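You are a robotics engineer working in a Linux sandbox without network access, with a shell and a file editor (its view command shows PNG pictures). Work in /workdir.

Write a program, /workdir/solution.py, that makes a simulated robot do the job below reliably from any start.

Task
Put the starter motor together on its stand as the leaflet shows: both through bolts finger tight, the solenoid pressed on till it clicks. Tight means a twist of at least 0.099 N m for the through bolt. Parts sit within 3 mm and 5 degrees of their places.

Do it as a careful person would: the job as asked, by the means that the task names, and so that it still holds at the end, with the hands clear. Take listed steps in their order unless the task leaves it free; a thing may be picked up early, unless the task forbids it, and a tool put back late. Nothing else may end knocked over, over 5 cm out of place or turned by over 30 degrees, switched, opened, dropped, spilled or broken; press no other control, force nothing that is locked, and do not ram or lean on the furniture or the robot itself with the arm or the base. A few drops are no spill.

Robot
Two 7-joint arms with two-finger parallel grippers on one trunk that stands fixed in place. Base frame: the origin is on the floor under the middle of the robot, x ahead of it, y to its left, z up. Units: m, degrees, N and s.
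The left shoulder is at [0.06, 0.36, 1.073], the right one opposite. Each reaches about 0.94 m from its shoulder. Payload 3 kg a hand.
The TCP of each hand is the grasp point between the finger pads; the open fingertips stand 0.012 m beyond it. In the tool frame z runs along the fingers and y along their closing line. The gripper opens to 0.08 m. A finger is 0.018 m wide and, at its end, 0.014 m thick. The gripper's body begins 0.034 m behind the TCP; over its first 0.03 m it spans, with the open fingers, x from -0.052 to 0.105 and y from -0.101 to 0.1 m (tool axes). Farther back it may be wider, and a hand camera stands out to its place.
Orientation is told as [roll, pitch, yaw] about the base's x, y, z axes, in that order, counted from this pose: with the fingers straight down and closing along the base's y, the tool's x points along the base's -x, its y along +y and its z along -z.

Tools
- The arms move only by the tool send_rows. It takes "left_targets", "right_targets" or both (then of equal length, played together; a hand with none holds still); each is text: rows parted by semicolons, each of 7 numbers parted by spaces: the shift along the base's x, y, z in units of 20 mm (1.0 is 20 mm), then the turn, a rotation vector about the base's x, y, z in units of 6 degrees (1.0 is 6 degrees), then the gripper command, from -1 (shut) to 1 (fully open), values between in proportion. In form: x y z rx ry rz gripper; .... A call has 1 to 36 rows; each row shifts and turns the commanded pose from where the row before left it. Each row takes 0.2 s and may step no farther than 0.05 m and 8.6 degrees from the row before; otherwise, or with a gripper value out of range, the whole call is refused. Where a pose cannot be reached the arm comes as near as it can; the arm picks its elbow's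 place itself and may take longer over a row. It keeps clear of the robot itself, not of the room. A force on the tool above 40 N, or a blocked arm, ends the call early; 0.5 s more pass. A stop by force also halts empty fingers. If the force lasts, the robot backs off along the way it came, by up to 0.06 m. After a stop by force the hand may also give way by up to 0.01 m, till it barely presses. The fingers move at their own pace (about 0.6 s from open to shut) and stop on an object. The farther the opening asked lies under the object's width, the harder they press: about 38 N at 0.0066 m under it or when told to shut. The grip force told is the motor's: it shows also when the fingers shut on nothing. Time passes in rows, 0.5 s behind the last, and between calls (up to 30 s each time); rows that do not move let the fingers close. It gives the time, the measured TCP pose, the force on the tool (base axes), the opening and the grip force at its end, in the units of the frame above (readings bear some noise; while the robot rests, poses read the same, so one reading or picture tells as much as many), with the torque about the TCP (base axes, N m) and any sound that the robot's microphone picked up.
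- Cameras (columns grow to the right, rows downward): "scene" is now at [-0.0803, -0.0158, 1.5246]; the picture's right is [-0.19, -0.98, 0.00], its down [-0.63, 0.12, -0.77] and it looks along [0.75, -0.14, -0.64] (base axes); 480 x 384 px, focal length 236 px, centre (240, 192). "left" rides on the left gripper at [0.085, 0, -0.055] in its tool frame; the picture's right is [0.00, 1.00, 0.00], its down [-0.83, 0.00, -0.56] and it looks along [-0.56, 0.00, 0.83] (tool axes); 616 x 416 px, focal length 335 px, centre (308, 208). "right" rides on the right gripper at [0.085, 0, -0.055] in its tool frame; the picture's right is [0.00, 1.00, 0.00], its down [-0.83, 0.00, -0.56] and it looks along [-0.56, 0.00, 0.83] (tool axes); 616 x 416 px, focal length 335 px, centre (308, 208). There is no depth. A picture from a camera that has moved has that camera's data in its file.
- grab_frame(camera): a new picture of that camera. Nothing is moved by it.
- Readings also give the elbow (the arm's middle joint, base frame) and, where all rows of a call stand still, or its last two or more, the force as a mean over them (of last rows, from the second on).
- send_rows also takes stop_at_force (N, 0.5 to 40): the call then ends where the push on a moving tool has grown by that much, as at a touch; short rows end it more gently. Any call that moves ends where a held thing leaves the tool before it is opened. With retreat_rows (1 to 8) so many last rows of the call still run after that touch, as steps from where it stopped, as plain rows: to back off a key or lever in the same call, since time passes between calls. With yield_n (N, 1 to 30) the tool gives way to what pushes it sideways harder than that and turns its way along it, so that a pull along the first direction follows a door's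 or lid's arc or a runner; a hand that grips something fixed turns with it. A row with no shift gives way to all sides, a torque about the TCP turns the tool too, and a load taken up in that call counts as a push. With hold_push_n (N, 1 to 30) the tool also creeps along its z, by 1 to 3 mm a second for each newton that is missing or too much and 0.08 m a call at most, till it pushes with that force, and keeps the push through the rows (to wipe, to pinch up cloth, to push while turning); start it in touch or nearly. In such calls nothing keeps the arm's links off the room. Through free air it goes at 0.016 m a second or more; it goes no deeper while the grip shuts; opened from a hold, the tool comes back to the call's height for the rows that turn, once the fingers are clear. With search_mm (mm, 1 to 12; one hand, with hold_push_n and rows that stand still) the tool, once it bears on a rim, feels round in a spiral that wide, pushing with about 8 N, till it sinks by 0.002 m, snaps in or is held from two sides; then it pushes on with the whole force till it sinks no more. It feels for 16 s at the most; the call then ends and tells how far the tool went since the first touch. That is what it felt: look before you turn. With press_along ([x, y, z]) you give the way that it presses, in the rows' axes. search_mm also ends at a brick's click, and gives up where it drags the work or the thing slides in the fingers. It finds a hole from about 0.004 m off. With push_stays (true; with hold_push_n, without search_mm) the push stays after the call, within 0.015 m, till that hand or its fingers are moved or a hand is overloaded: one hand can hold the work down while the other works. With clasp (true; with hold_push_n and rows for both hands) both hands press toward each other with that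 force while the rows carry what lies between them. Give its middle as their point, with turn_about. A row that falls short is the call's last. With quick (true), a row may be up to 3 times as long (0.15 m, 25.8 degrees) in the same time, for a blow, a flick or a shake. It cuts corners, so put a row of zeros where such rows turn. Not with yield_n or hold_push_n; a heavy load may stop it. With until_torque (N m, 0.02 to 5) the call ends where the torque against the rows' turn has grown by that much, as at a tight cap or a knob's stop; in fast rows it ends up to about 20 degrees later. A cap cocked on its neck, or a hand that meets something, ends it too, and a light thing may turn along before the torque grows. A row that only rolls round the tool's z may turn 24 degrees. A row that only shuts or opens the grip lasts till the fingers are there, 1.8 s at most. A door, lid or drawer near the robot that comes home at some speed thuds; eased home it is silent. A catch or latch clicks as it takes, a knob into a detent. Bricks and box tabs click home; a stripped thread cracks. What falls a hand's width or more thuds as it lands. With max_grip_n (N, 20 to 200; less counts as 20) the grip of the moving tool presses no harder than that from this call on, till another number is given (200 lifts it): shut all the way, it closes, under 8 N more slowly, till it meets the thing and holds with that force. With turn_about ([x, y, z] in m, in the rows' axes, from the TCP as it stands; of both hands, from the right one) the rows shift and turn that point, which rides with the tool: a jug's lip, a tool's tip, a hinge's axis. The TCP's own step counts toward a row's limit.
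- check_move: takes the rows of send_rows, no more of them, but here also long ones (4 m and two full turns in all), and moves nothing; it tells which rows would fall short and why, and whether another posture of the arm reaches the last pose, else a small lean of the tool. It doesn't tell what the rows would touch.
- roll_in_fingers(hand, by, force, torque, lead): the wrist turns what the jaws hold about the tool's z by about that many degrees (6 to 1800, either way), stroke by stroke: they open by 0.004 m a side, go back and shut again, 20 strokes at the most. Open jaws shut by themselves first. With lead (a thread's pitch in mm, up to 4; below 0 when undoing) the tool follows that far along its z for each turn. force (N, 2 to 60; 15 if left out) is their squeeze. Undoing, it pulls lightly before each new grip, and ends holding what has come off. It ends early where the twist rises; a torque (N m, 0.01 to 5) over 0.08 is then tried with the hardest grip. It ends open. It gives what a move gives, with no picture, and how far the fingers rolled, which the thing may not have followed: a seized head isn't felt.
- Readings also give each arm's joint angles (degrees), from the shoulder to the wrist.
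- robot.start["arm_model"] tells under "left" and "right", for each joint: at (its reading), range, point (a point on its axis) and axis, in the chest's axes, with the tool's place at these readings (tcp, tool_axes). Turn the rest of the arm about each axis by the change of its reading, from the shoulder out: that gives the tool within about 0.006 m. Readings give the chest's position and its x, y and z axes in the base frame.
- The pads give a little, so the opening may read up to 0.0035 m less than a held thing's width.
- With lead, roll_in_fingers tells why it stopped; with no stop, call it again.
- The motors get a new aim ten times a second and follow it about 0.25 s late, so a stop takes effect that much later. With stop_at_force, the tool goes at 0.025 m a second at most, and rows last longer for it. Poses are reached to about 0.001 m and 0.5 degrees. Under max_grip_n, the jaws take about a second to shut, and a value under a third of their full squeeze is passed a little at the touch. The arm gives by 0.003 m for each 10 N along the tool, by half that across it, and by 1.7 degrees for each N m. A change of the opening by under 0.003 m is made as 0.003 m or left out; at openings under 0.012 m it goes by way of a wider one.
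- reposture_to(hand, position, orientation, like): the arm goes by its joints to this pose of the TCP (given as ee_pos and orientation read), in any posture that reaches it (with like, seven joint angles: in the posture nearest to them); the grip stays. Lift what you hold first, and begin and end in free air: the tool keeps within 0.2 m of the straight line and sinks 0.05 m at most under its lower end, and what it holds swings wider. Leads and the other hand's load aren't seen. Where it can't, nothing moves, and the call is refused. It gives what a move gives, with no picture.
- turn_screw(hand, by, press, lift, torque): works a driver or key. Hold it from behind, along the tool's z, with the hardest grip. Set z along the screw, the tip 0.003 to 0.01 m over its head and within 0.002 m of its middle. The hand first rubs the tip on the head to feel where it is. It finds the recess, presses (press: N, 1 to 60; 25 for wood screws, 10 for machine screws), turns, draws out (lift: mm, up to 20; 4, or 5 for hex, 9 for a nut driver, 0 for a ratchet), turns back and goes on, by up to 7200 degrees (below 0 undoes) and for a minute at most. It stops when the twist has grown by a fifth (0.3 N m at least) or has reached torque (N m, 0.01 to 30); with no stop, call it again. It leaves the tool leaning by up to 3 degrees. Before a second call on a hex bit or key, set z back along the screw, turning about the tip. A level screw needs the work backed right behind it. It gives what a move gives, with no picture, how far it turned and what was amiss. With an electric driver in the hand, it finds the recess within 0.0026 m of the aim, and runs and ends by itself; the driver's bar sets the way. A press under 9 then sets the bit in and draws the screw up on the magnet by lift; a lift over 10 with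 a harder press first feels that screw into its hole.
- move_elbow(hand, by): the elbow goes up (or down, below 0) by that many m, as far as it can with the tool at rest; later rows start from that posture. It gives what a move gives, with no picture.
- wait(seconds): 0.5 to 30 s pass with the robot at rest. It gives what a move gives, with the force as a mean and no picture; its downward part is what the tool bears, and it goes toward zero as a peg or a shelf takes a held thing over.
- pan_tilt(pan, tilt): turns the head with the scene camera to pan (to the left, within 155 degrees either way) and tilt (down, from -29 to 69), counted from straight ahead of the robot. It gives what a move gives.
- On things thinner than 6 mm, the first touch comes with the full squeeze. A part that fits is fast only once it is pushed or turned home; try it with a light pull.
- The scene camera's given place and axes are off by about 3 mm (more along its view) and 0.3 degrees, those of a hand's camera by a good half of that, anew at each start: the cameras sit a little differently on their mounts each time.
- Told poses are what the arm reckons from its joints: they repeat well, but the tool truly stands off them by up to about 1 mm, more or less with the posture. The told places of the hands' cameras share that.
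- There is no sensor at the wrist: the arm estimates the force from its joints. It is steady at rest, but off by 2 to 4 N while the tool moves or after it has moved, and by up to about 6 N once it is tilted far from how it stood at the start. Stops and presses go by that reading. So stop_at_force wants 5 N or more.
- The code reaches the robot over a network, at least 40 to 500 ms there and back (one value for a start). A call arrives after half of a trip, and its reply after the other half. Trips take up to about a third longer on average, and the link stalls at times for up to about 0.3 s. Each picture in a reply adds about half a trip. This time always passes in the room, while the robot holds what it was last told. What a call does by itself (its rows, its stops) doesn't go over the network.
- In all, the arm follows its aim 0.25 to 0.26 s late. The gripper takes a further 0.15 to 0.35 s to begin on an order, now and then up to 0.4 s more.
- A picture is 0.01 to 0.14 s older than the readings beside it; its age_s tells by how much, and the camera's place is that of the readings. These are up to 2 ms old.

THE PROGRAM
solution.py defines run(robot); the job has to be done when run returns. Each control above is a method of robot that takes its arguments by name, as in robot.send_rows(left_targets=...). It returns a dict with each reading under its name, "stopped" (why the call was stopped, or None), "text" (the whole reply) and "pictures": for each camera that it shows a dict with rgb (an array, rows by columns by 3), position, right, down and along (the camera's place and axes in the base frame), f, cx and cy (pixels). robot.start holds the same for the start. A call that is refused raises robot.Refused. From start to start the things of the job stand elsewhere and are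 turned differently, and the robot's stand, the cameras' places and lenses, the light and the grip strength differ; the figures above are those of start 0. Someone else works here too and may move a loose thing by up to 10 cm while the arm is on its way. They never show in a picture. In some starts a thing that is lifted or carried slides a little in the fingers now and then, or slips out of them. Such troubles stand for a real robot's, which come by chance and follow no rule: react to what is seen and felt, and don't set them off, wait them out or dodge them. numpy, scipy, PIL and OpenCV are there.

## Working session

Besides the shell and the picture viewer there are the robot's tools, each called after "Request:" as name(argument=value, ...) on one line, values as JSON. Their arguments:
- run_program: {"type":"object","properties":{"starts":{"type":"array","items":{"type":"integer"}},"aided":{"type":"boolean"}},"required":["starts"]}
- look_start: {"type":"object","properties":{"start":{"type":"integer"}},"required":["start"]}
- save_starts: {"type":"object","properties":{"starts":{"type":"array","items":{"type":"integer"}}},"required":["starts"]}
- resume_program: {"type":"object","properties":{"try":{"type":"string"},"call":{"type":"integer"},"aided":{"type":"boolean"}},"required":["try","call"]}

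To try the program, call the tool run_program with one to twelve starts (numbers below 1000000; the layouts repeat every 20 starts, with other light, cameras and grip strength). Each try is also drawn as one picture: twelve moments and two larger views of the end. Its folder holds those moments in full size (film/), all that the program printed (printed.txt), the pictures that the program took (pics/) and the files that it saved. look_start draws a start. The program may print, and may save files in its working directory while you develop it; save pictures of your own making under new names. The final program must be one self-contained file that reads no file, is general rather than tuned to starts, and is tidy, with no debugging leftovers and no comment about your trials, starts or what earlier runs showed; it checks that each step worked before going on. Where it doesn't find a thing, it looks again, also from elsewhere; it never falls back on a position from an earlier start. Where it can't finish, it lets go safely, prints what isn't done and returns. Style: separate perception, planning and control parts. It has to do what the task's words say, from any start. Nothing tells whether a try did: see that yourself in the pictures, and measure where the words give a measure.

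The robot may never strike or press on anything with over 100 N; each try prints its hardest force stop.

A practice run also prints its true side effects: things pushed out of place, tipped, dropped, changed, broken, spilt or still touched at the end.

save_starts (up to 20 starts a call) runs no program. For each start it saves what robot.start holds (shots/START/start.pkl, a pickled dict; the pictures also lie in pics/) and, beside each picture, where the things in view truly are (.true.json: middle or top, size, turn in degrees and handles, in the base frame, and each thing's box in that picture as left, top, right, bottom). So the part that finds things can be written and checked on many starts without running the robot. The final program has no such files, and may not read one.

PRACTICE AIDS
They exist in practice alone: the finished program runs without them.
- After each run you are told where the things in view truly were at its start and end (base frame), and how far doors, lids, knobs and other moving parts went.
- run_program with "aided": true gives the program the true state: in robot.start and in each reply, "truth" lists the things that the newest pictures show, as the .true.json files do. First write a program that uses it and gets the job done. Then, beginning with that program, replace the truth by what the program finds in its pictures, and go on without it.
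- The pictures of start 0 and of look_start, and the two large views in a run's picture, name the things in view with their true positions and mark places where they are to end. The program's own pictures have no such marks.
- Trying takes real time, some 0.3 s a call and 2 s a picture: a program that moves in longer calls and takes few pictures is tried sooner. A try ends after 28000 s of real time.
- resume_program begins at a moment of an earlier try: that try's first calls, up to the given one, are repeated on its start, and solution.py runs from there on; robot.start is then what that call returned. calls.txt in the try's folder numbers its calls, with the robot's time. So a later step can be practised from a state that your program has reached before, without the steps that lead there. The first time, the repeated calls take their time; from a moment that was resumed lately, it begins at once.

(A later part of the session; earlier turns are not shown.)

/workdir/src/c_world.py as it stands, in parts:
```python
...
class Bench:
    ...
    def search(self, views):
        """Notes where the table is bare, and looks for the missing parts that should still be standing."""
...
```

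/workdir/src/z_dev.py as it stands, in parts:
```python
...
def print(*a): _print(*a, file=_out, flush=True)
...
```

```bash
cd /workdir; cat src/d_planning.py
```

```text
# =============================================================================
# Planning
# =============================================================================

ARM_REACH = 0.712
WRIST_BACK, WRIST_OFFSET = 0.207, 0.088
FULL_OPENING = 0.08
JAW_MARGIN, RELEASE_MARGIN = 0.014, 0.01
HOVER, STANDOFF = 0.05, 0.13
LOOKOUT_HEIGHT = 0.24
ELBOW_ROOM, HAND_SPAN = 0.003, 0.16
HEADINGS = np.arange(-180.0, 180.0, 7.5)
LEANS = (0.0, 6.0, 12.0, 17.0, 22.0, 26.0, 30.0, 34.0, 38.0, 42.0)
BACKWARD_LEANS = (-10.0, -20.0, -30.0)
FREE_LEANS = (-55.0, -45.0, -35.0, -20.0, 0.0, 15.0, 25.0, 35.0)
TOP_GRIP_TILT = 35.0

# Palm, camera, its bracket and wrist as boxes in the tool frame.
BODY_BOXES = MM * np.array([[[-52, -103, -64], [24, 103, -34]], [[-52, -103, -105], [31, 103, -60]],
                            [[72, -17, -80], [105, 17, -47]], [[24, -17, -85], [72, 17, -55]],
                            [[-50, -50, -250], [50, 50, -105]]])


def box_surface(low, high, spacing):
    axes = [np.linspace(a, b, max(2, int(np.ceil((b - a) / spacing)) + 1)) for a, b in zip(low, high)]
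    points = np.stack(np.meshgrid(*axes), -1).reshape(-1, 3)
    return points[(np.isclose(points, low) | np.isclose(points, high)).sum(1) >= 1]


BODY_POINTS = np.concatenate([box_surface(*box, 0.018) for box in BODY_BOXES])
FINGER_POINTS = np.concatenate([box_surface(low + MM, high - MM, 0.009) for low, high in FINGER_BOXES])


def hand_points(opening):
    finger = FINGER_POINTS + [0.0, min(opening, FULL_OPENING) / 2, 0.0]
    return np.concatenate([BODY_POINTS, finger, finger * [1, -1, 1]])


def hand_gap(points, opening, retreat=0.0):
    """How near points in the tool frame come to the hand as it draws back so far; below 0 inside it."""
    boxes = np.concatenate([BODY_BOXES, FINGER_BOXES + [0.0, min(opening, FULL_OPENING) / 2, 0.0]])
    folded = np.stack([points[:, 0], np.abs(points[:, 1]), points[:, 2]])
    low, high = (boxes[:, 0] - UP * retreat).T[..., None], boxes[:, 1].T[..., None]
    return float(np.maximum(low - folded[:, None], folded[:, None] - high).max(0).min())


def stretch(shoulder, tool):
    """The distance from shoulder to wrist that a tool pose needs."""
    arm = tool.local(shoulder) + [0.0, 0.0, WRIST_BACK]
    return float(np.hypot(np.hypot(arm[0], arm[1]) - WRIST_OFFSET, arm[2]))


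def swing(shoulder, tool):
    """How far the wrist is wound from where the camera looks away from the shoulder."""
    return wrap(Pose(R=tool.R @ TOOL_DOWN).yaw - bearing(tool.p - shoulder))


class Obstacles:
    """What is known on the bench, but for some parts, as upright columns with rounded boxes for footprints."""

    def __init__(self, bench, *without):
        self.columns = []
        housing = bench.housing.pose
        self.add((0.0, 0.0), bench.table if housing else 0.0, half=(2.0, 2.0))
        for x, y, half_x, half_y, top in STAND_PLATES if housing else ():
            centre = housing.apply([x, y, top])
            self.add(centre, centre[2], half=(half_x, half_y), yaw=housing.yaw)
        for part in bench.known(*without):
            (self.add_standing if part.pose.tilt < STANDING_TILT else self.add_fallen)(part.shape, part.pose)
        self.columns = np.array(self.columns)

    def add(self, centre, top, radius=0.0, half=(0.0, 0.0), yaw=0.0):
        self.columns.append((centre[0], centre[1], *half, np.radians(yaw), radius, top))

    def add_standing(self, shape, pose):
        corners = shape.faces[:, :4]
        for x, y, radius, z in corners:
            same = (corners[:, 0] == x) & (corners[:, 1] == y)
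            if (same & (corners[:, 2] >= radius) & (corners[:, 3] >= z)).sum() == 1:
                centre = pose.apply([x, y, z])
                self.add(centre, centre[2] + radius * np.sin(np.radians(pose.tilt)), radius)

    def add_fallen(self, shape, pose):
        points = pose.apply(shape.skin)
        points = points[np.argsort(-points[:, 2])]
        for point in points[np.unique(np.rint(points[:, :2] / 0.01), axis=0, return_index=True)[1]]:
            self.add(point, point[2], 0.006)

    def gaps(self, points):
        """For each point and column: the distance beside the column and the height over it."""
        x, y, half_x, half_y, yaw, radius, top = self.columns.T
        dx, dy = points[:, :1] - x, points[:, 1:2] - y
        beside = np.hypot(np.maximum(np.abs(dx * np.cos(yaw) + dy * np.sin(yaw)) - half_x, 0),
                          np.maximum(np.abs(dy * np.cos(yaw) - dx * np.sin(yaw)) - half_y, 0)) - radius
        return beside, points[:, 2:] - top

    def low(self, points):
        return points[points[:, 2] < self.columns[:, -1].max() + 0.03]

    def clearances(self, points):
        """How near the points come to each column, up to 3 cm."""
        return np.maximum(*self.gaps(self.low(points))).min(0, initial=0.03)

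    def lift_needed(self, points, margin):
        beside, over = self.gaps(self.low(points))
        return float(np.where(beside < margin, margin - over, 0.0).max(initial=0.0))


def stance_cost(hand, tool, rise, points, obstacles, least_room=0.0):
    """How unfavourable a tool pose is, with the way down to it from `rise` above."""
    reach = max(stretch(hand.shoulder, tool.raised(height)) for height in (0.0, rise))
    wound = swing(hand.shoulder, tool) * np.sign(hand.shoulder[1])
    if reach > ARM_REACH or not -150 < wound < 112:
        return np.inf
    room = obstacles.clearances(tool.apply(points))
    if room.min() < least_room:
        return np.inf
    crowding = 4000 * np.maximum(0.008 - room, 0.0) + 150 * (0.03 - room)
    return 0.004 * wound ** 2 + 1000 * max(reach - 0.695, 0.0) + crowding.sum()


# ---- Lookouts and routes ----------------------------------------------------

def stand_lookouts(wide):
    """Tool poses high over the bench, from which to look for the stand."""
    places = [(0.56, y, 1.13) for y in (0.4, 0.1, -0.2, -0.5)] if wide else [(0.6, y, 1.06) for y in (0.12, -0.1, -0.32)]
    return [Pose(place, tool_attitude(0.0, -10.0)) for place in places]


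def lookout(bench, x, y, heading=0.0):
    return Pose([x, y, bench.table + LOOKOUT_HEIGHT], tool_attitude(heading, -15.0))


def bench_lookouts(bench, wide):
    """Tool poses from which to look for parts; the wide ones look from the sides and farther out."""
    if wide:
        stances = [(0.6, 0.42, 0), (0.56, 0.2, 0), (0.74, 0.3, -50), (0.58, -0.05, 0), (0.76, -0.3, 50), (0.56, -0.3, 0),
                   (0.66, -0.45, 0)]
    else:
        stances = [(0.62, 0.22, 0), (0.72, 0.22, 0), (0.72, 0.0, 0), (0.62, 0.0, 0), (0.62, -0.22, 0), (0.72, -0.22, 0)]
    return [lookout(bench, x, bench.housing.pose.p[1] + y, heading) for x, y, heading in stances]


def close_lookout(place, distance, hand, turn, obstacles):
    """A tool pose from which the hand's camera sees a place from nearby, as steeply as the arm's reach allows."""
    tools = []
    for lean in (0.0, 10.0, 20.0, 30.0):
        tool = Pose(place, tool_attitude(bearing(place - hand.shoulder) + turn, lean)) @ Pose([0.01, 0.0, -distance])
        tools.append(tool.raised(obstacles.lift_needed(tool.apply(hand_points(FULL_OPENING)), 0.03)))
    return min(tools, key=lambda tool: max(stretch(hand.shoulder, tool), ARM_REACH))


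def between(start, goal, share):
    turn = rotation(share * rotation_vector(goal.R @ start.R.T))
    return Pose(start.p + share * (goal.p - start.p), turn @ start.R)


def sweep(start, goal, shoulder, count):
    """Tool poses along the straight way from start to goal, turning the way that the wrist can follow."""
    first, last = (bearing(pose.p - shoulder) + swing(shoulder, pose) for pose in (start, goal))
    aligned = Pose(goal.p, about_z(first - last) @ goal.R)
    poses = {share: between(start, aligned, share) for share in np.linspace(0.0, 1.0, count + 1)}
    return [pose.turned(about_z(share * (last - first)), pose.p) for share, pose in poses.items()]


def plan_route(start, goal, shoulder, points, obstacles, laden):
    """Waypoints up, across and down that keep the given points of the hand clear; a load is carried low."""
    rough = sweep(start, goal, shoulder, 4)
    angle = sum(np.linalg.norm(rotation_vector(b.R @ a.R.T)) for a, b in zip(rough, rough[1:]))
    count = int(max(np.linalg.norm(goal.p - start.p) / 0.035, angle / 8.0)) + 1
    way = sweep(start, goal, shoulder, 3 * count)
    if laden:
        way = [start] + [pose.raised(min(start.p[2], goal.p[2]) - pose.p[2]) for pose in way[1:-1]] + [goal]
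    lifts = np.array([obstacles.lift_needed(pose.apply(points), 0.018 if laden else 0.03) for pose in way])
    needed = np.where(lifts > 0, lifts + [pose.p[2] for pose in way], 0.0)
    heights = np.array([max(way[i].p[2], needed[max(i - 3, 0):i + 4].max()) for i in range(0, len(way), 3)])
    heights = np.minimum(np.maximum.accumulate(heights), np.maximum.accumulate(heights[::-1])[::-1])
    return [pose.raised(height - pose.p[2]) for pose, height in zip(way[::3], heights)] + [goal]


# ---- Standing parts ---------------------------------------------------------

@dataclass
class Transfer:
    """One carry of a part.

    The hand closes across `width` in the tool pose `pick`, having come from the
    direction `back`, and carries the part to the tool pose `place`. That is the
    part's seat, unless it is put `aside` on the table or handed `onward`.
    """
    part: Part
    hand: "Hand"
    pick: Pose
    back: np.ndarray
    width: float
    cost: float
    place: Pose = None
    aside: bool = False
    onward: "Transfer" = None

    @property
    def held(self):
        return self.pick.inverse() @ self.part.pose

    def following(self, before, after):
        """The same transfer for a part that has turned out to be a little off its expected pose."""
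        pivot = UP * before.local(self.pick.p)[2]
        turn = aligning(before.R[:, 2], after.R[:, 2])
        pick = self.pick.turned(turn, before.apply(pivot)).shifted(after.apply(pivot) - before.apply(pivot))
        return replace(self, pick=pick, back=turn @ self.back)

    def grips_like(self, other):
        return (self.hand is other.hand and np.linalg.norm(self.pick.p - other.pick.p) < 0.015
                and np.linalg.norm(self.pick.R - other.pick.R) < 0.2)

    def outline(self):
        """Tool poses along the whole way of the hand, from where it is."""
        stops = [self.hand.aim, self.pick.shifted(self.back * HOVER), self.pick, self.place.raised(HOVER), self.place]
        return [pose for start, goal in zip(stops, stops[1:]) for pose in sweep(start, goal, self.hand.shoulder, 4)[1:]]


def cheapest(plans):
    return sorted((plan for plan in plans if np.isfinite(plan.cost)), key=lambda plan: plan.cost)


def top_grip(part, place, heading, lean):
    """The tool pose that grips the part from its top when it stands at `place`."""
    tips_under_tcp = 0.012 * np.cos(np.radians(lean)) + 0.009 * abs(np.sin(np.radians(lean)))
    return Pose(place.apply(UP * (part.tips + tips_under_tcp)), aligning(UP, place.R[:, 2]) @ tool_attitude(heading, lean))


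def top_grip_costs(part, place, rise, hand, lean, obstacles, least_room=0.0, turn=0.0):
    """The cost of the top grip on the part at `place`, for each of the headings."""
    points = hand_points(part.width + JAW_MARGIN)
    return np.array([stance_cost(hand, top_grip(part, place, heading + turn, lean), rise, points, obstacles, least_room)
                     for heading in HEADINGS])


def rise_over_seat(part):
    """How far over the place where it is let go a part is first held up for a look."""
    return max(part.entry - part.short + 0.02, 0.045)


def plan_carries(part, release, rise, hands, obstacles, least_room, leans):
    """Ways to take the part by its top and bring it to the pose in which it is let go, the best first."""
    turn = wrap(release.yaw - part.pose.yaw, part.shape.period) if part.keyed else 0.0
    plans = []
    for hand, lean in product(hands, leans):
        picks = top_grip_costs(part, part.pose, HOVER, hand, lean, obstacles, least_room)
        if np.isfinite(picks.min()):
            costs = picks[:, None] + top_grip_costs(part, release, rise, hand, lean, obstacles, turn=turn) + abs(lean)
            if part.keyed:
                further = np.abs(wrap(HEADINGS[:, None] - HEADINGS))
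                costs += np.where(np.abs(wrap(further, part.shape.period)) > 1.0, np.inf, 3 * further)
            first, last = HEADINGS[list(np.unravel_index(costs.argmin(), costs.shape))]
            plans.append(Transfer(part, hand, top_grip(part, part.pose, first, lean), part.pose.R[:, 2], part.width,
                                  costs.min(), top_grip(part, release, last + turn, lean)))
    return cheapest(plans)


def plan_installs(part, bench, hands, obstacles, least_room=ELBOW_ROOM):
    if part.pose.tilt > TOP_GRIP_TILT:
        return []
    release = bench.seat(part).raised(part.short)
    return plan_carries(part, release, rise_over_seat(part), hands, obstacles, least_room, LEANS)


def free_spots(part, bench, obstacles, near, avoid):
    """A few places on the bare table with room for the part, near one point and away from another."""
    places = bench.clear_table
    beside, over = obstacles.gaps(places)
    room = np.where(over < -MM, beside, 1.0).min(1) - part.shape.radius
    merits = (1.0 + np.minimum(room, 0.07) + np.minimum(np.linalg.norm(places - avoid, axis=1) - 0.2, 0.0)
              - 0.1 * np.linalg.norm(places - near, axis=1) + np.minimum(places[:, 0] - places[:, 0].min() - 0.05, 0.0))
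    return [place for place, _ in best_places(np.where(room > 0.025, merits, 0.0), places, 4, 0.06)]


def plan_asides(part, spot, bench, hands, obstacles):
    """Ways to take a standing part by its top and stand it on the spot."""
    if part.rack or part.pose.tilt > TOP_GRIP_TILT:
        return []
    plans = plan_carries(part, upright(spot, part.pose.yaw), HOVER, hands, obstacles, ELBOW_ROOM, LEANS + BACKWARD_LEANS)
    return [replace(plan, aside=True) for plan in plans]


# ---- Fallen parts -----------------------------------------------------------

def hand_fits(part, tool, width):
    """Whether the open hand can come down round the part, close across `width` and draw back again."""
    skin = tool.local(part.pose.apply(part.shape.skin))
    descent = np.concatenate([skin - depth * tool.R[2] for depth in (0.0, 0.012, 0.024, 0.04)])
    return (hand_gap(skin, width) > -1.2 * MM and hand_gap(skin, width + RELEASE_MARGIN, STANDOFF) > MM
            and hand_gap(descent, width + JAW_MARGIN) > 2 * MM)


def side_grip(part, attitude, height, obstacles):
    """The grip across the part's axis at some height, as (tool, width, cost); None if the hand does not fit."""
    axis_points, girths = part.shape.girths
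    tool = Pose(part.pose.apply(UP * height), attitude).advanced(-3.5 * MM)
    for _ in range(2):
        on_pad = tool.local(part.pose.apply(axis_points)) - UP * 3.5 * MM
        widths = girths[(np.abs(on_pad[:, 0]) < 8.5 * MM) & (np.abs(on_pad[:, 2]) < 7.5 * MM)]
        width = widths.max(initial=0.0)
        contact = (widths > width - 1.2 * MM).sum()
        if contact < 3:
            return None
        tool = tool.raised(obstacles.lift_needed(tool.apply(hand_points(width + JAW_MARGIN)), 2.5 * MM))
    cost = 150 / contact + 400 * abs(height - part.shape.middle[2]) + 60 * abs(attitude[2, 1])
    return (tool, width, cost) if hand_fits(part, tool, width) else None


def end_grip(part, attitude, obstacles):
    """The grip on the two ends of a part that lies on its side, in the same form."""
    skin = (part.pose.apply(part.shape.skin) - part.middle) @ attitude
    near_axis = skin[np.hypot(skin[:, 0], skin[:, 2]) < 0.014, 1]
    if not len(near_axis) or np.ptp(near_axis) > FULL_OPENING - JAW_MARGIN:
        return None
    width = np.ptp(near_axis)
    tool = Pose(part.middle + attitude[:, 1] * (near_axis.max() - width / 2), attitude).advanced(-3.5 * MM)
    lift = obstacles.lift_needed(tool.apply(hand_points(width + JAW_MARGIN)), 2.5 * MM)
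    return (tool.raised(lift), width, 60.0) if lift < 8 * MM and hand_fits(part, tool.raised(lift), width) else None


def plan_side_grips(part, hands, obstacles):
    """Ways to close the jaws on the part as it lies, the best first."""
    axis = part.pose.R[:, 2]
    level = unit(np.cross(axis, UP + [1e-3, 0.0, 0.0]))
    closings = [rotation(axis * turn) @ level for turn in HEADINGS[::4]]
    heights = np.linspace(-5 * MM, part.shape.height + 5 * MM, 12)
    grips = []
    for closing, lean in product((option for option in closings if abs(option[2]) < 0.52), FREE_LEANS):
        attitude = tool_attitude(bearing(closing) - 90.0, lean)
        grips += [(lean, side_grip(part, aligning(attitude[:, 1], closing) @ attitude, height, obstacles)) for height in heights]
    if abs(axis[2]) < 0.35:
        grips += [(lean, end_grip(part, tool_attitude(bearing(axis) + side, lean), obstacles))
                  for side, lean in product((-90.0, 90.0), FREE_LEANS)]
    plans = []
    for hand, (lean, (tool, width, cost)) in product(hands, (entry for entry in grips if entry[1])):
        cost += stance_cost(hand, tool, HOVER, hand_points(width + JAW_MARGIN), obstacles, 2 * MM) + 0.2 * abs(lean)
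        plans.append(Transfer(part, hand, tool, UP, width, cost))
    return cheapest(plans)


def varied(plans, count):
    """The first plans, leaving out those that take the part much as an earlier one does."""
    kept = []
    for plan in plans:
        if len(kept) < count and not any(plan.grips_like(other) for other in kept):
            kept.append(plan)
    return kept


def release_lean(grip, tilt, tolerance):
    """The tool's lean in which the gripped part meets the table nearest to a tilt, as (cost, lean)."""
    shape, held = grip.part.shape, grip.held
    skin, points = held.apply(shape.skin), hand_points(grip.width + RELEASE_MARGIN)
    options = [(np.inf, 0.0)]
    for lean in np.arange(-65.0, 46.0, 5.0):
        attitude = tool_attitude(0.0, lean)
        reached = Pose(R=attitude @ held.R).tilt
        miss = min(abs(reached - tilt), abs(180 - reached - tilt) if shape in REVERSIBLE else np.inf)
        if miss <= tolerance and (points @ attitude[2]).min() > (skin @ attitude[2]).min() + 2.5 * MM:
            options.append((60 * miss / tolerance + 0.2 * abs(lean), lean))
    return min(options)


def plan_set_downs(grips, spots, obstacles, tilt, tolerance):
    """Ways to put a gripped part on one of the spots with about the given tilt, the best first."""
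    leans = {id(grip): release_lean(grip, tilt, tolerance) for grip in grips}
    plans = []
    for grip in varied((grip for grip in grips if np.isfinite(leans[id(grip)][0])), 24):
        (cost, lean), shape, held = leans[id(grip)], grip.part.shape, grip.held
        points = hand_points(grip.width + RELEASE_MARGIN)
        points = np.concatenate([points, points - UP * 0.03, held.apply(shape.skin) + 5 * MM * tool_attitude(0.0, lean)[2]])
        options = []
        for spot, heading in product(spots, HEADINGS[::2]):
            pose = Pose(R=tool_attitude(heading, lean)) @ held
            place = Pose(spot - [*pose.apply(shape.middle)[:2], pose.apply(shape.skin)[:, 2].min()], tool_attitude(heading, lean))
            total = grip.cost + cost + stance_cost(grip.hand, place, HOVER, points, obstacles, 2 * MM)
            options.append(replace(grip, place=place, cost=total + 50 * flat_distance(spot, grip.pick.p), aside=True))
        plans += cheapest(options)[:1]
    return cheapest(plans)


def righting_tilt(shape):
    """The tilt from which a part that is let go on the table safely rocks upright."""
    toppling = np.degrees(np.arctan2(shape.girths[1][:3].max(), shape.height))
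    return min(toppling - 14.0, 30.0)


def meeting_pose(giver, taker, relative, place, points, obstacles):
    """The giver's tool pose for a hand-over with the taker's tool at `relative` to it, as (cost, pose)."""
    facing = aligning(unit(relative.R[:, 2] - UP), np.array([0.0, np.sign(giver.shoulder[1]), 0.0]))
    options = [(np.inf, None)]
    for pitch in HEADINGS[::2]:
        tool = Pose(place, rotation([0.0, pitch, 0.0]) @ facing)
        tools = {giver: tool, taker: tool @ relative}
        if all(pose.R[2, 2] < 0.1 and pose.R[0, 2] > -0.1 for pose in tools.values()):
            options.append((sum(stance_cost(hand, pose, 0.0, points, obstacles, 0.015) for hand, pose in tools.items()), tool))
    return min(options, key=lambda option: option[0])


def plan_landings(part, release, rise, hand, obstacles, aside):
    """Top grips on the part as it lies now with which the hand could bring it to `release`."""
    plans = []
    for lean in LEANS[::2] + BACKWARD_LEANS[1:2]:
        costs = top_grip_costs(part, release, rise, hand, lean, obstacles) + 0.3 * abs(lean)
        for turn in HEADINGS[::2]:
            misfit = np.abs(wrap(HEADINGS - release.yaw - turn, part.shape.period)) if part.keyed and not aside else 0.0
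            allowed = np.where(misfit < 4.0, costs, np.inf)
            plans.append(Transfer(part, hand, part.pose @ top_grip(part, Pose(), turn, lean), UP, part.width, allowed.min(),
                                  top_grip(part, release, HEADINGS[allowed.argmin()], lean), aside))
    return cheapest(plans)


def plan_hand_overs(grips, spots, bench, hands, obstacles):
    """Ways to pass the part to the other hand, which takes it by its top and stands it on a spot or in its seat."""
    part, plans = grips[0].part, []
    meeting = np.array([0.63, np.mean([hand.shoulder[1] for hand in hands]), bench.table + 0.2])
    for giver, taker in (hands, hands[::-1]):
        if part.rack:
            landings = plan_landings(part, bench.seat(part).raised(part.short), rise_over_seat(part), taker, obstacles, False)
        else:
            spot = min(spots, key=lambda option: flat_distance(option, taker.shoulder))
            landings = plan_landings(part, upright(spot), HOVER, taker, obstacles, True)
        for grip in varied((grip for grip in grips if grip.hand is giver), 14):
            options = []
            for landing in landings:
                relative = grip.pick.inverse() @ landing.pick
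                gap = hand_gap(relative.local(hand_points(grip.width)), part.width + JAW_MARGIN, STANDOFF)
                if gap > 4 * MM:
                    gap = min(gap, hand_gap(relative.apply(hand_points(part.width)), grip.width + RELEASE_MARGIN, STANDOFF))
                if gap > 4 * MM:
                    cost, place = meeting_pose(giver, taker, relative, meeting, hand_points(FULL_OPENING), obstacles)
                    if place:
                        onward = replace(landing, pick=place @ relative, back=-place.R @ relative.R[:, 2])
                        cost += grip.cost + landing.cost + 5000 * max(0.015 - gap, 0.0)
                        options.append(replace(grip, place=place, cost=cost, onward=onward))
            plans += cheapest(options)[:1]
    return cheapest(plans)


# ---- What to do next --------------------------------------------------------

def plan_own_steps(part, bench, hands, *without):
    """Transfers of the part that bring it nearer to its seat, the most promising first."""
    obstacles = Obstacles(bench, part, *without)
    yield from plan_installs(part, bench, hands, obstacles)[:3]
    spots = free_spots(part, bench, obstacles, part.pose.p, bench.housing.pose.p)
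    for spot in spots:
        plans = plan_asides(part, spot, bench, hands, obstacles)[:1]
        if plans and plan_installs(replace(part, pose=upright(spot, part.pose.yaw)), bench, hands, obstacles):
            yield from plans
    grips = plan_side_grips(part, hands, obstacles) if part.pose.tilt > STANDING_TILT else []
    if grips and spots:
        if not part.rack:
            yield from plan_set_downs(grips, spots, obstacles, 0.0, righting_tilt(part.shape))[:8]
        yield from plan_hand_overs(grips, spots, bench, hands, obstacles)[:8]
        spots = free_spots(part, bench, obstacles, bench.housing.pose.p * [0.8, 0.5, 1.0], part.pose.p)
        yield from plan_set_downs(grips, spots, obstacles, part.pose.tilt, 30.0)[:8]


def plan_clearing(other, avoid, bench, hands):
    """Transfers that take a part out of the way."""
    obstacles = Obstacles(bench, other)
    spots = [spot for spot in free_spots(other, bench, obstacles, other.pose.p, avoid)
             if flat_distance(spot, avoid) > flat_distance(other.middle, avoid) + 0.03]
    for spot in spots:
        yield from plan_asides(other, spot, bench, hands, obstacles)[:1]
    if spots and other.pose.tilt > STANDING_TILT:
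        yield from plan_set_downs(plan_side_grips(other, hands, obstacles), spots, obstacles, other.pose.tilt, 30.0)[:4]


def plan_steps(parts, bench, hands):
    """Transfers toward installing any one of the parts, or toward making room for that; the most promising first."""
    yield from cheapest(plan for part in parts for plan in plan_installs(part, bench, hands, Obstacles(bench, part))[:1])
    for part in parts:
        yield from plan_own_steps(part, bench, hands)
    part = parts[0]
    ends = (part.middle, bench.seat(part).p)
    crowd = [(other, min(ends, key=lambda end: flat_distance(end, other.middle))) for other in bench.loose()
             if other is not part and (not other.rack or other.pose.tilt > STANDING_TILT)]
    crowd = sorted((entry for entry in crowd if flat_distance(entry[0].middle, entry[1]) < HAND_SPAN),
                   key=lambda entry: flat_distance(entry[0].middle, entry[1]))[:4]
    for other, end in crowd:
        if any(plan_own_steps(part, bench, hands, other)):
            yield from plan_clearing(other, end, bench, hands)
    yield from plan_installs(part, bench, hands, Obstacles(bench, part), least_room=0.0)[:3]
    for other, end in crowd:
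        yield from plan_clearing(other, end, bench, hands)
```

```bash
cd /workdir; cat src/e_control.py src/z_dev.py; cat ed.py summ.sh story.sh
```

```text
# =============================================================================
# Control
# =============================================================================

MAX_ROWS = 36
EASY_POSTURE = [0.0, -10.0, 0.0, 130.0, 0.0, 55.0, 0.0]


class Setback(Exception):
    """A step went wrong in a way that a fresh attempt may mend."""


class Dropped(Setback):
    """The held part has left the fingers."""


class Link:
    """The robot, its newest readings and the sounds that it has heard."""

    def __init__(self, robot):
        self.robot = robot
        self.readings = robot.start
        self.sounds = []

    def call(self, control, **arguments):
        self.readings = getattr(self.robot, control)(**arguments)
        self.sounds += [line for line in self.readings["text"].splitlines() if line.startswith("heard")]
        return self.readings

    def heard(self, sound):
        return any(sound in line for line in self.sounds)


class Hand:
    """One arm with its gripper and its camera."""

    def __init__(self, link, side):
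        self.link, self.side = link, side
        model = link.readings["arm_model"][side]
        self.shoulder = np.add(model["point"][0], link.readings["chest position"])
        self.aim = self.pose
        self.jaws = self.opening
        self.mounts = []
        self.camera_offsets = []
        self.told_tool(link.readings["pictures"][side])

    def reading(self, name):
        return self.link.readings[f"{self.side}_{name}"]

    @property
    def pose(self):
        turn = Rotation.from_euler("xyz", self.reading("orientation"), degrees=True).as_matrix()
        return Pose(self.reading("ee_pos"), turn @ TOOL_DOWN)

    @property
    def opening(self):
        return self.reading("grip_width")

    @property
    def force(self):
        return np.array(self.reading("wrist_force"))

    @property
    def twist(self):
        """How far the upper arm is rolled from the posture in which the elbow stands over the line to the hand."""
        return abs(self.reading("joint angles")[2])

    def stands_at(self, tool, tolerance):
        return np.linalg.norm(self.pose.p - tool.p) < tolerance and np.linalg.norm(rotation_vector(self.pose.R @ tool.R.T)) < 3.0

    def told_tool(self, picture):
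        """The tool's pose at the time of a picture; the arm may have crept since its last reading."""
        axes = Rotation.from_matrix(np.array([picture[k] for k in ("right", "down", "along")]).T).as_matrix()
        tool = Pose(picture["position"], axes) @ CAMERA.inverse()
        self.camera_offsets.append(tool.p - self.pose.p)
        return tool.shifted(-np.median(self.camera_offsets[-15:], axis=0))

    def picture(self):
        return self.link.robot.grab_frame(camera=self.side)["pictures"][self.side]

    def look(self):
        picture = self.picture()
        tool = self.told_tool(picture)
        if self.opening > FULL_OPENING - 0.0005 and sum(misfit < 0.3 for *_, misfit in self.mounts) < 5:
            shift, roll, misfit = calibrate_mount(picture, self.opening)
            self.mounts.append((*shift, roll, misfit))
        mounts = np.array(self.mounts or [np.zeros(5)])
        mount = np.median(mounts[mounts[:, 4] <= max(0.3, mounts[:, 4].min())], axis=0)
        view = View(picture, tool @ mounted_camera(mount[:3], mount[3]), tool, self.opening)
        dev_view(self, view, picture)  #DEV
        return view

    def rows_through(self, goals, step, turn_step):
        rows = []
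        for start, goal in zip((self.aim, *goals), goals):
            shift, turn = goal.p - start.p, rotation_vector(goal.R @ start.R.T)
            count = int(np.ceil(max(np.linalg.norm(shift) / step, np.linalg.norm(turn) / turn_step, 1)))
            rows += [np.concatenate([shift / 0.02, turn / 6.0]) / count] * count
        return rows

    def text(self, rows):
        grip = np.clip(2 * self.jaws / FULL_OPENING - 1, -1, 1)
        return "; ".join(" ".join(f"{value:.4f}" for value in (*row, grip)) for row in rows)

    def send(self, rows, **options):
        """Plays the rows; returns why they were stopped, or None."""
        for first in range(0, len(rows), MAX_ROWS):
            batch = rows[first:first + MAX_ROWS]
            start = self.aim
            stopped = self.link.call("send_rows", **{f"{self.side}_targets": self.text(batch)}, **options)["stopped"]
            for row in batch:
                self.aim = Pose(self.aim.p + 0.02 * row[:3], rotation(6.0 * row[3:]) @ self.aim.R)
            if stopped and "on the row's line" in stopped:
                line = unit(self.aim.p - start.p)
                self.aim = Pose(start.p + line * ((self.pose.p - start.p) @ line), self.aim.R)
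            elif stopped:
                self.aim = self.pose
            if stopped and "left the tool" in stopped:
                raise Dropped("it slipped out of the fingers")
            if stopped:
                return stopped
        return None

    def can_follow(self, *goals):
        """Whether the arm could take the tool through the poses; nothing moves."""
        reply = self.link.robot.check_move(**{f"{self.side}_targets": self.text(self.rows_through(goals, 1.0, 180.0))})
        dev_note("   check", self.side, reply["text"][:200])  #DEV
        return "fall short" not in reply["text"]

    def move(self, *goals, step=0.04, settle=0, **options):
        """Moves the tool through the poses on straight lines; returns why it was stopped, or None."""
        return self.send(self.rows_through(goals, step, min(8.0, 300 * step)) + [np.zeros(6)] * settle, **options)

    def glide(self, *goals, settle=3, **options):
        """A move through free air, after which the aim is trimmed to where the tool has come to rest."""
        stopped = self.move(*goals, settle=settle, **options)
        miss = np.linalg.norm(self.pose.p - self.aim.p)
        dev_note("glide", self.side, dev_mm(self.pose.p - self.aim.p), rotation_vector(self.pose.R @ self.aim.R.T).round(1), "J", self.reading("joint angles"), stopped or "")  #DEV
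        self.aim = between(self.aim, self.pose, 0.4 if miss < 2.5 * MM else 1.0)
        return stopped

    def feel(self, goal, force):
        """Moves slowly toward the goal; returns whether something was touched on the way."""
        return self.move(goal, step=0.004, stop_at_force=force) is not None

    def untwist(self):
        """Brings the arm back into its easy posture; the tool has to be in free air, and ends where it is."""
        with suppress(self.link.robot.Refused):
            self.link.call("reposture_to", hand=self.side, position=list(self.reading("ee_pos")),
                           orientation=list(self.reading("orientation")), like=EASY_POSTURE)
            self.aim = self.pose
        dev_note("UNTWIST", self.side, self.reading("joint angles"))  #DEV

    def set_jaws(self, opening):
        self.jaws = min(opening, FULL_OPENING)
        return self.send([np.zeros(6)])

    def press_down(self, force):
        self.send([np.zeros(6)] * 12, hold_push_n=force, press_along=[0, 0, -1])
        self.aim = self.pose

    def roll(self, angle, torque):
        """Turns what lies between the jaws clockwise; returns whether the torque was reached, and the angle rolled."""
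        reply = self.link.call("roll_in_fingers", hand=self.side, by=float(angle), force=15, torque=torque,
                               lead=THREAD_PITCH / MM)
        self.aim, self.jaws = self.pose, self.opening
        dev_note("rolled", angle, reply["stopped"], reply["time_s"], {k: v for k, v in reply.items() if "roll" in k})  #DEV
        return "rose to the torque" in (reply["stopped"] or ""), reply.get("fingers rolled", angle)


import pickle, time, traceback
DEV = dict(log=[], n=0, truth={}, ims=[], snaps={}, T=[])
_out = open('out.txt', 'w')
_print = print
def print(*a): _print(*a, file=_out, flush=True)
def dev_note(*a): print(*a)
def dev_cand(*a): pass
def dev_mm(v): return (np.asarray(v) * 1e3).round(1)
def dev_found(part, fit): print('  found', part.name, fit and (dev_mm(fit.pose.p), round(fit.pose.yaw, 1), round(fit.support, 2)))
def dev_view(hand, view, picture):
    DEV['log'].append(dict(side=hand.side, pic={k: cv2.imencode('.png', np.asarray(v))[1] if k == 'rgb' else v for k, v in picture.items() if k in ('rgb', 'f', 'cx', 'cy')}, tool=(view.tool.p, view.tool.R),
                           cam=(view.camera.p, view.camera.R), opening=view.opening, fits=[], truth=list(DEV.get('last', [])), call=DEV['n']))
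    view.index = len(DEV['log']) - 1
def dev_fit(tag, part, fit, view, before):
    c = part.shape.middle if part.shape is not BOLT or tag == 'held' else UP * .13
    print('  fit', view.index, tag, part.name, 'moved', dev_mm(fit.pose.apply(c) - before.apply(c)), rotation_vector(fit.pose.R @ before.R.T).round(1),
          'sup %.2f/%d' % (fit.support, fit.points), 'at', dev_mm(fit.pose.p), 'yaw %.1f' % fit.pose.yaw)
    DEV['log'][view.index]['fits'].append(dict(tag=tag, name=part.name, pose=(fit.pose.p, fit.pose.R), before=(before.p, before.R), support=fit.support))
def dev_truth(job, *parts, everywhere=False):
    for t in DEV.get('last', []):
        if t['name'] in [p.name for p in parts] and (everywhere or flat_distance(t['centre'], (.77, -.13)) < .07): print('  TRUTH', t['name'], t['centre'], t['foot_top_z'], 'yaw', t['yaw'], 'tilt', t['tilt'])
def dev_setback(job, part):
    print('SETBACK at call', DEV['n'], [(h.side, dev_mm(h.pose.p), h.opening) for h in job.hands]); dev_truth(job, part, everywhere=True)
_call = Link.call
def _logged(self, control, **a):
    r = _call(self, control, **a)
    ex = [l for l in r['text'].split('\n') if l.split(':')[0] not in self.robot.start and 'joints allow' not in l and 'mean force' not in l and 'as much as was asked' not in l and 'stops so far' not in l]
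    if ex: print('   TEXT', ex)
    DEV['last'] = r.get('truth', [])
    return r
Link.call = _logged
class Counted:
    def __init__(self, robot): self._r = robot; self.start = robot.start; self.Refused = robot.Refused
    def __getattr__(self, name):
        def f(**a):
            DEV['n'] += 1
            return getattr(self._r, name)(**a)
        return f
def dev_snap(job):
    P = lambda p: None if p is None else (p.p, p.R); b = job.bench
    DEV['snaps'][DEV['n']] = dict(parts=[(P(p.pose), p.installed, p.rack) for p in (b.housing, *b.parts)], racks=[(r.pose.p, r.shape.height) for r in b.racks],
        clear=b.clear_table, hands=[(P(h.aim), h.jaws, list(h.mounts), list(h.camera_offsets)) for h in job.hands])
    print('SNAP at call', DEV['n'], 'real %.0f' % (time.time() - DEV['t0']))
_init = Job.__init__
def _resumed(job, robot):
    import base64
    S, call, model = pickle.loads(base64.b64decode(DEV_RESUME))
    robot.start = dict(robot.start, arm_model=model); robot.start['pictures'] = dict.fromkeys(('left', 'right'))
    told = Hand.told_tool; Hand.told_tool = lambda *a: None
    _init(job, robot); Hand.told_tool = told; b = job.bench
    for p, (pose, inst, rack) in zip((b.housing, *b.parts), S['parts']): p.pose, p.installed, p.rack = pose and Pose(*pose), inst, rack
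    b.racks = [Part('rack', rack_shape(h), pose=upright(p), installed=True) for p, h in S['racks']]
    for h, (aim, jaws, mounts, offs) in zip(job.hands, S['hands']): h.aim, h.jaws, h.mounts, h.camera_offsets = Pose(*aim), jaws, mounts, offs
    DEV['n'] = call; b.clear_table = S.get('clear', b.clear_table)
def dev_plan(plan):
    for p in (plan, plan.onward):
        if p: print('plan', p.part.name, 'tilt %.0f' % p.part.pose.tilt, p.hand.side, 'pick', dev_mm(p.pick.p), p.pick.R[:, 2].round(2), 'swing %.0f' % swing(p.hand.shoulder, p.pick), 'w', dev_mm(p.width),
                    'place', dev_mm(p.place.p), p.place.R[:, 2].round(2), 'swing %.0f' % swing(p.hand.shoulder, p.place), 'cost %.0f' % p.cost, 'ASIDE' * p.aside, 'ONWARD' * bool(p.onward), 'real %.0f' % (time.time() - DEV['t0']))
def dev_drop(job, hand, part, route):
    if not part or not DEV_DROPS: return route
    if 'rng' not in DEV:
        DEV['rng'] = np.random.default_rng(int(abs(job.link.robot.start['left_ee_pos'][0]) * 1e4) + DEV_SEED)
        DEV['todrop'] = [job.bench.parts[i] for i in DEV['rng'].permutation(15)[:DEV_DROPS]] if isinstance(DEV_DROPS, int) else [p for p in job.bench.parts if p.name in DEV_DROPS]
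        print('WILL DROP', [p.name for p in DEV['todrop']])
    if part not in DEV['todrop'] or job.load.plan.aside or job.load.plan.onward or not job.load.origin: return route
    DEV['todrop'].remove(part); rng = DEV['rng']
    pts = [hand.aim] + route; L = np.cumsum([np.linalg.norm(b.p - a.p) for a, b in zip(pts, pts[1:])]); d = rng.uniform(.15, 1.) * L[-1]
    i = int(np.searchsorted(L, d)); way = route[:i] + [between(pts[i], pts[i + 1], 1 - (L[i] - d) / (L[i] - (L[i - 1] if i else 0)))]
    rows = hand.rows_through(way, .025, 7.5); k = max(len(rows) - 3, 0)
    hand.send(rows[:k]); hand.jaws = min(part.width + .03, .08)
    try: hand.send(rows[k:] + [np.zeros(6)] * 3)
    except Dropped: pass
    print('FORCED DROP', part.name, 'at', dev_mm((hand.pose @ job.load.held).p), 'share %.2f' % (d / L[-1]))
    hand.glide(hand.aim.raised(.04)); hand.set_jaws(0.)
    raise Dropped('forced')
DEV_DROPS = 0
DEV_SEED = 0
DEV_RESUME = None
DEV_SKIP = False
_run = run
def run(robot):
    DEV['t0'] = time.time()
    if DEV_RESUME: Job.__init__ = _resumed
    try: _run(Counted(robot))
    except Exception: print(traceback.format_exc())
    pickle.dump(DEV['log'], open('log.pkl', 'wb')); pickle.dump(DEV['snaps'], open('snaps.pkl', 'wb'))
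    print('END real %.0f' % (time.time() - DEV['t0']), 'calls', DEV['n'], 'views', len(DEV['log']))
def sub(f,a,b):
    f='/workdir/src/'+f+'.py'; s=open(f).read(); assert s.count(a)==1,(f,a,s.count(a)); open(f,'w').write(s.replace(a,b))
def cut(f,a,z,b):
    f='/workdir/src/'+f+'.py'; s=open(f).read(); i=s.index(a); j=s.index(z,i+1) if z else len(s); open(f,'w').write(s[:i]+b+s[j:])
#!/bin/bash
for d in /workdir/runs/$1*; do echo "== $(basename $d) $(grep END $d/out.txt)"; grep -E -A${2:-0} "WILL DROP|FORCED|trying|Stopped|Not done|Error|NOT|GONE|heard: (thud|cr)|TOUCHED|force on the tool passed|UNTWIST|assembled|again\.$" $d/out.txt | grep -v "^--" | cut -c1-170 | uniq -c | sed 's/^ *1 //'; done
#!/bin/bash
# story.sh RUN FROM [N]: the log from the first line matching FROM
grep -v "^glide\|   check\|  found\|slid?\|      px" /workdir/runs/$1/out.txt | awk -v p="$2" '$0~p{f=1} f' | sed 's/array//g; s/  */ /g' | cut -c1-${4:-175} | head -${3:-50}
```

```bash
cd /workdir; grep -h "seated colour" runs/02[2-4]_*/out.txt | sed 's/array//g; s/\[/ /g; s/\]/ /g' | python3 -c "
import sys,re,collections
d=collections.defaultdict(list)
for l in sys.stdin:
    m=re.search(r'seated colour (\S+) (.*?) moved (.*?) sup (\S+)/(\d+)',l)
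    v=[float(x) for x in m[3].split()]
    d[m[2]].append((float(m[4]),float(m[1]),v[2]))
for k,v in d.items(): print(k, len(v), ' '.join('%.2f/%.2f/%.1f'%x for x in sorted(v)[:9]), '| zrange', min(x[2] for x in v if x[0]>.45), max(x[2] for x in v if x[0]>.45))
"; grep -h "near seat" runs/02[2-4]_*/out.txt | sed 's/array//g; s/  */ /g' | cut -c1-200 | sort | uniq -c | head -20
```

```text
pinion drive 18 0.61/0.70/0.1 0.61/0.75/-0.2 0.62/0.70/0.2 0.63/0.69/-0.6 0.64/0.68/0.3 0.65/0.68/0.2 0.69/0.62/-0.1 0.69/0.63/0.2 0.70/0.65/0.3 | zrange -0.7 0.3
ring gear 19 0.33/0.30/-4.3 0.34/0.31/-4.0 0.76/0.69/0.7 0.78/0.53/0.7 0.78/0.63/0.5 0.79/0.64/0.4 0.80/0.63/0.2 0.80/0.67/0.6 0.82/0.64/0.2 | zrange -0.1 0.7
planet carrier 15 0.54/0.80/0.6 0.59/0.72/1.6 0.60/0.76/1.2 0.61/0.70/1.4 0.61/0.75/1.1 0.62/0.70/0.8 0.62/0.74/0.7 0.65/0.82/0.8 0.66/0.75/0.9 | zrange 0.6 1.6
planet gear 63 0.27/0.21/12.8 0.28/0.26/-2.4 0.28/0.27/-2.0 0.28/0.28/-1.3 0.31/0.26/-2.7 0.31/0.27/-1.7 0.32/0.26/-2.4 0.32/0.26/-2.1 0.33/0.27/-2.4 | zrange -3.1 1.9
gear cover 14 0.68/0.77/-0.2 0.70/0.76/-0.1 0.72/0.81/-0.4 0.72/0.88/-1.0 0.73/0.76/-0.2 0.73/0.77/-0.2 0.73/0.81/-0.4 0.75/0.75/-0.1 0.75/0.76/-0.2 | zrange -1.0 0.1
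armature 14 0.56/0.77/0.3 0.58/0.78/0.1 0.60/0.76/0.4 0.62/0.76/0.3 0.62/0.77/0.1 0.62/0.78/0.6 0.63/0.77/0.3 0.64/0.75/0.2 0.64/0.77/0.3 | zrange -0.1 0.6
field yoke 14 0.68/0.82/0.2 0.71/0.82/0.1 0.74/0.78/-0.1 0.76/0.75/0.2 0.77/0.80/0.3 0.80/0.77/-0.3 0.82/0.77/0.1 0.83/0.77/0.9 0.84/0.75/0.1 | zrange -0.3 0.9
brush holder 17 0.57/0.71/0.2 0.58/0.72/-0.2 0.63/0.76/-0.1 0.64/0.72/0.1 0.64/0.85/0.5 0.65/0.68/-0.5 0.65/0.82/0.8 0.66/0.74/-0.1 0.66/0.74/0.2 | zrange -0.7 0.8
end cover 14 0.62/0.84/-0.1 0.72/0.82/-1.0 0.73/0.93/-0.7 0.75/0.88/0.4 0.75/0.95/-0.1 0.76/0.92/-0.1 0.77/0.93/0.3 0.78/0.92/0.0 0.79/0.94/-0.5 | zrange -1.1 0.6
through bolt 7 0.60/0.95/2.4 0.65/0.96/0.7 0.67/0.95/3.6 0.70/0.98/1.7 0.71/0.99/1.1 0.73/0.96/0.2 0.78/0.95/1.0 | zrange 0.2 3.6
solenoid plunger 12 0.29/0.85/-2.7 0.59/0.56/0.2 0.59/0.77/0.2 0.63/0.77/0.2 0.64/0.69/0.1 0.65/0.81/0.1 0.69/0.66/0.2 0.70/0.75/0.3 0.70/0.79/-0.1 | zrange -0.1 0.5
solenoid 12 0.12/0.32/-4.3 0.49/0.72/1.0 0.50/0.74/0.8 0.50/0.79/0.3 0.53/0.71/0.7 0.54/0.80/0.4 0.57/0.72/0.6 0.57/0.73/0.9 0.59/0.77/0.4 | zrange 0.3 1.0
      1  near seat [(([ 0.1, 0.9, -7.1]), 1, 0.35, np.float64(0.2)), (([-0.4, 0.8, -6.3]), 11, 0.34, np.float64(0.18)), (([ 1. , -1. , -8.1]), 14, 0.3, np.float64(0.17)), (([-2.4, 0.3, -7.5]), 9, 0.31, np.flo
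      1  near seat [(([ 0.8, 30. , 33.3]), 20, 0.31, np.float64(0.13)), (([13.4, 6.9, -4.7]), 9, 0.3, np.float64(0.16)), (([ 0.8, 30. , 33.3]), 20, 0.31, np.float64(0.13)), (([ 8.3, 14.3, 16.7]), 22, 0.37, np
      1  near seat [(([ 1.5, -5.6, -0.8]), 25, 0.24, np.float64(0.15)), (([ 6.3, -0.7, -2.5]), 25, 0.23, np.float64(0.13)), (([ 4.7, 4.4, -2.9]), 26, 0.21, np.float64(0.11)), (([-1.4, -4.4, -4.9]), 13, 0.19, 
      1  near seat [(([ 22.9, 11.1, 131.1]), 22, 0.34, np.float64(0.14)), (([ 4.6, -2.5, -6.2]), 1, 0.41, np.float64(0.21)), (([-13.1, 29.8, 1.9]), 22, 0.41, np.float64(0.12)), (([-2.4, 8. , 42.8]), 10, 0.38,
      1  near seat [(([ 3.5, -7.9, 27.9]), 16, 0.41, np.float64(0.28)), (([ 6.7, -4.7, 27. ]), 29, 0.34, np.float64(0.23)), (([-9.3, 8.6, -0.3]), 30, 0.39, np.float64(0.23)), (([-2.5, 10.6, -0.4]), 12, 0.46, 
      1  near seat [(([ 5.8, -8.7, 26.2]), 11, 0.41, np.float64(0.28)), (([-9.1, 8.1, -0.6]), 30, 0.4, np.float64(0.24)), (([13.7, -4.5, 10.2]), 8, 0.35, np.float64(0.24)), (([-4. , 7.5, -0. ]), 11, 0.41, np.
      1  near seat [(([ 6.8, -10.6, 25.1]), 7, 0.38, np.float64(0.27)), (([ 7.1, -10.4, 17.9]), 18, 0.42, np.float64(0.29)), (([15.1, -6.1, 9.2]), 8, 0.39, np.float64(0.29)), (([ 3. , -10.1, 27. ]), 10, 0.36,
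      1  near seat [(([ 7.1, -11.1, 25.7]), 10, 0.42, np.float64(0.29)), (([ 9.7, -5.3, 10.9]), 13, 0.4, np.float64(0.26)), (([-2.2, 8.4, 0.1]), 5, 0.38, np.float64(0.23)), (([-4.4, 7.3, 1. ]), 12, 0.42, np.f
      1  near seat [(([ 7.4, -11.5, 23.9]), 9, 0.41, np.float64(0.29)), (([14.3, -7.1, 21.1]), 23, 0.37, np.float64(0.28)), (([-5.2, 6.9, 0.4]), 16, 0.4, np.float64(0.24)), (([ 7.8, -10.5, 23.9]), 6, 0.44, np
      1  near seat [(([ 9.3, -6.3, 12.2]), 8, 0.39, np.float64(0.26)), (([2.1, 9.6, 1. ]), 10, 0.45, np.float64(0.25)), (([ 9.7, -5.6, 10.9]), 10, 0.38, np.float64(0.25)), (([ 9.5, -7.2, 22.2]), 9, 0.39, np.f
      1  near seat [(([ 9.5, -7.3, 23. ]), 12, 0.4, np.float64(0.29)), (([ 7. , -10.6, 25.2]), 9, 0.4, np.float64(0.28)), (([15.5, -6.2, 10.4]), 7, 0.39, np.float64(0.29)), (([-5.5, 10.1, 0.4]), 16, 0.41, np.
      1  near seat [(([-0.2, 0.7, -6.4]), 1, 0.37, np.float64(0.21)), (([-0.5, 0.9, -6.1]), 11, 0.33, np.float64(0.18)), (([-1.8, -1.1, -8.6]), 10, 0.3, np.float64(0.17)), (([-0.9, -1.6, -7.6]), 10, 0.3, np.f
      1  near seat [(([-0.3, 33. , 35.2]), 21, 0.31, np.float64(0.14)), (([ 6.6, 15. , 28.4]), 22, 0.35, np.float64(0.15)), (([10.4, 6.2, 2.1]), 10, 0.27, np.float64(0.14)), (([ 9.6, 11.8, 2.9]), 9, 0.29, np.
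      1  near seat [(([-14.1, 29.5, 2. ]), 22, 0.38, np.float64(0.12)), (([ 16.9, 7.5, 144. ]), 22, 0.37, np.float64(0.14)), (([ 7.6, 1.2, -6. ]), 1, 0.44, np.float64(0.2)), (([-1.4, 7.4, 42.5]), 9, 0.33, np.
      1  near seat [(([-3.1, 8.2, -1.7]), 7, 0.39, np.float64(0.23)), (([2.7, 8.4, 1.4]), 12, 0.43, np.float64(0.22)), (([13.7, -4.8, 10.3]), 5, 0.4, np.float64(0.28)), (([14. , -5.2, 10.2]), 4, 0.39, np.floa
      1  near seat [(([1.4, 7. , 2.2]), 10, 0.4, np.float64(0.21)), (([-8.1, 9.2, -3.7]), 27, 0.47, np.float64(0.28)), (([ 8.3, -0.1, 17.1]), 17, 0.4, np.float64(0.25)), (([13.9, -4.8, 10.8]), 9, 0.39, np.flo
      1  near seat [(([11.5, -4. , 20.3]), 20, 0.39, np.float64(0.28)), (([-8. , 8.9, -1.9]), 26, 0.44, np.float64(0.25)), (([-5.2, 9.5, 0.3]), 16, 0.45, np.float64(0.24)), (([ 8.3, -8.7, 22.5]), 4, 0.38, np.
      1  near seat [(([13.1, -5. , 10.8]), 8, 0.4, np.float64(0.28)), (([-3.1, 7.3, 1. ]), 6, 0.42, np.float64(0.25)), (([ 6.7, -8.1, 24.4]), 11, 0.43, np.float64(0.3)), (([1.7, 7.8, 1.9]), 9, 0.42, np.float6
      1  near seat [(([14.6, -2. , -3.3]), 7, 0.36, np.float64(0.18)), (([15.1, 3.2, -8.3]), 7, 0.29, np.float64(0.14)), (([-8.5, 18.7, 30.4]), 23, 0.24, np.float64(0.11)), (([ 3.7, -1. , 0.8]), 3, 0.24, np.f
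      1  near seat [(([14.7, -7. , 21.4]), 22, 0.37, np.float64(0.27)), (([12.8, -5.7, 10.9]), 5, 0.4, np.float64(0.28)), (([2.2, 7.9, 2. ]), 11, 0.45, np.float64(0.23)), (([ 3.3, -9.4, 27.7]), 8, 0.34, np.fl
```

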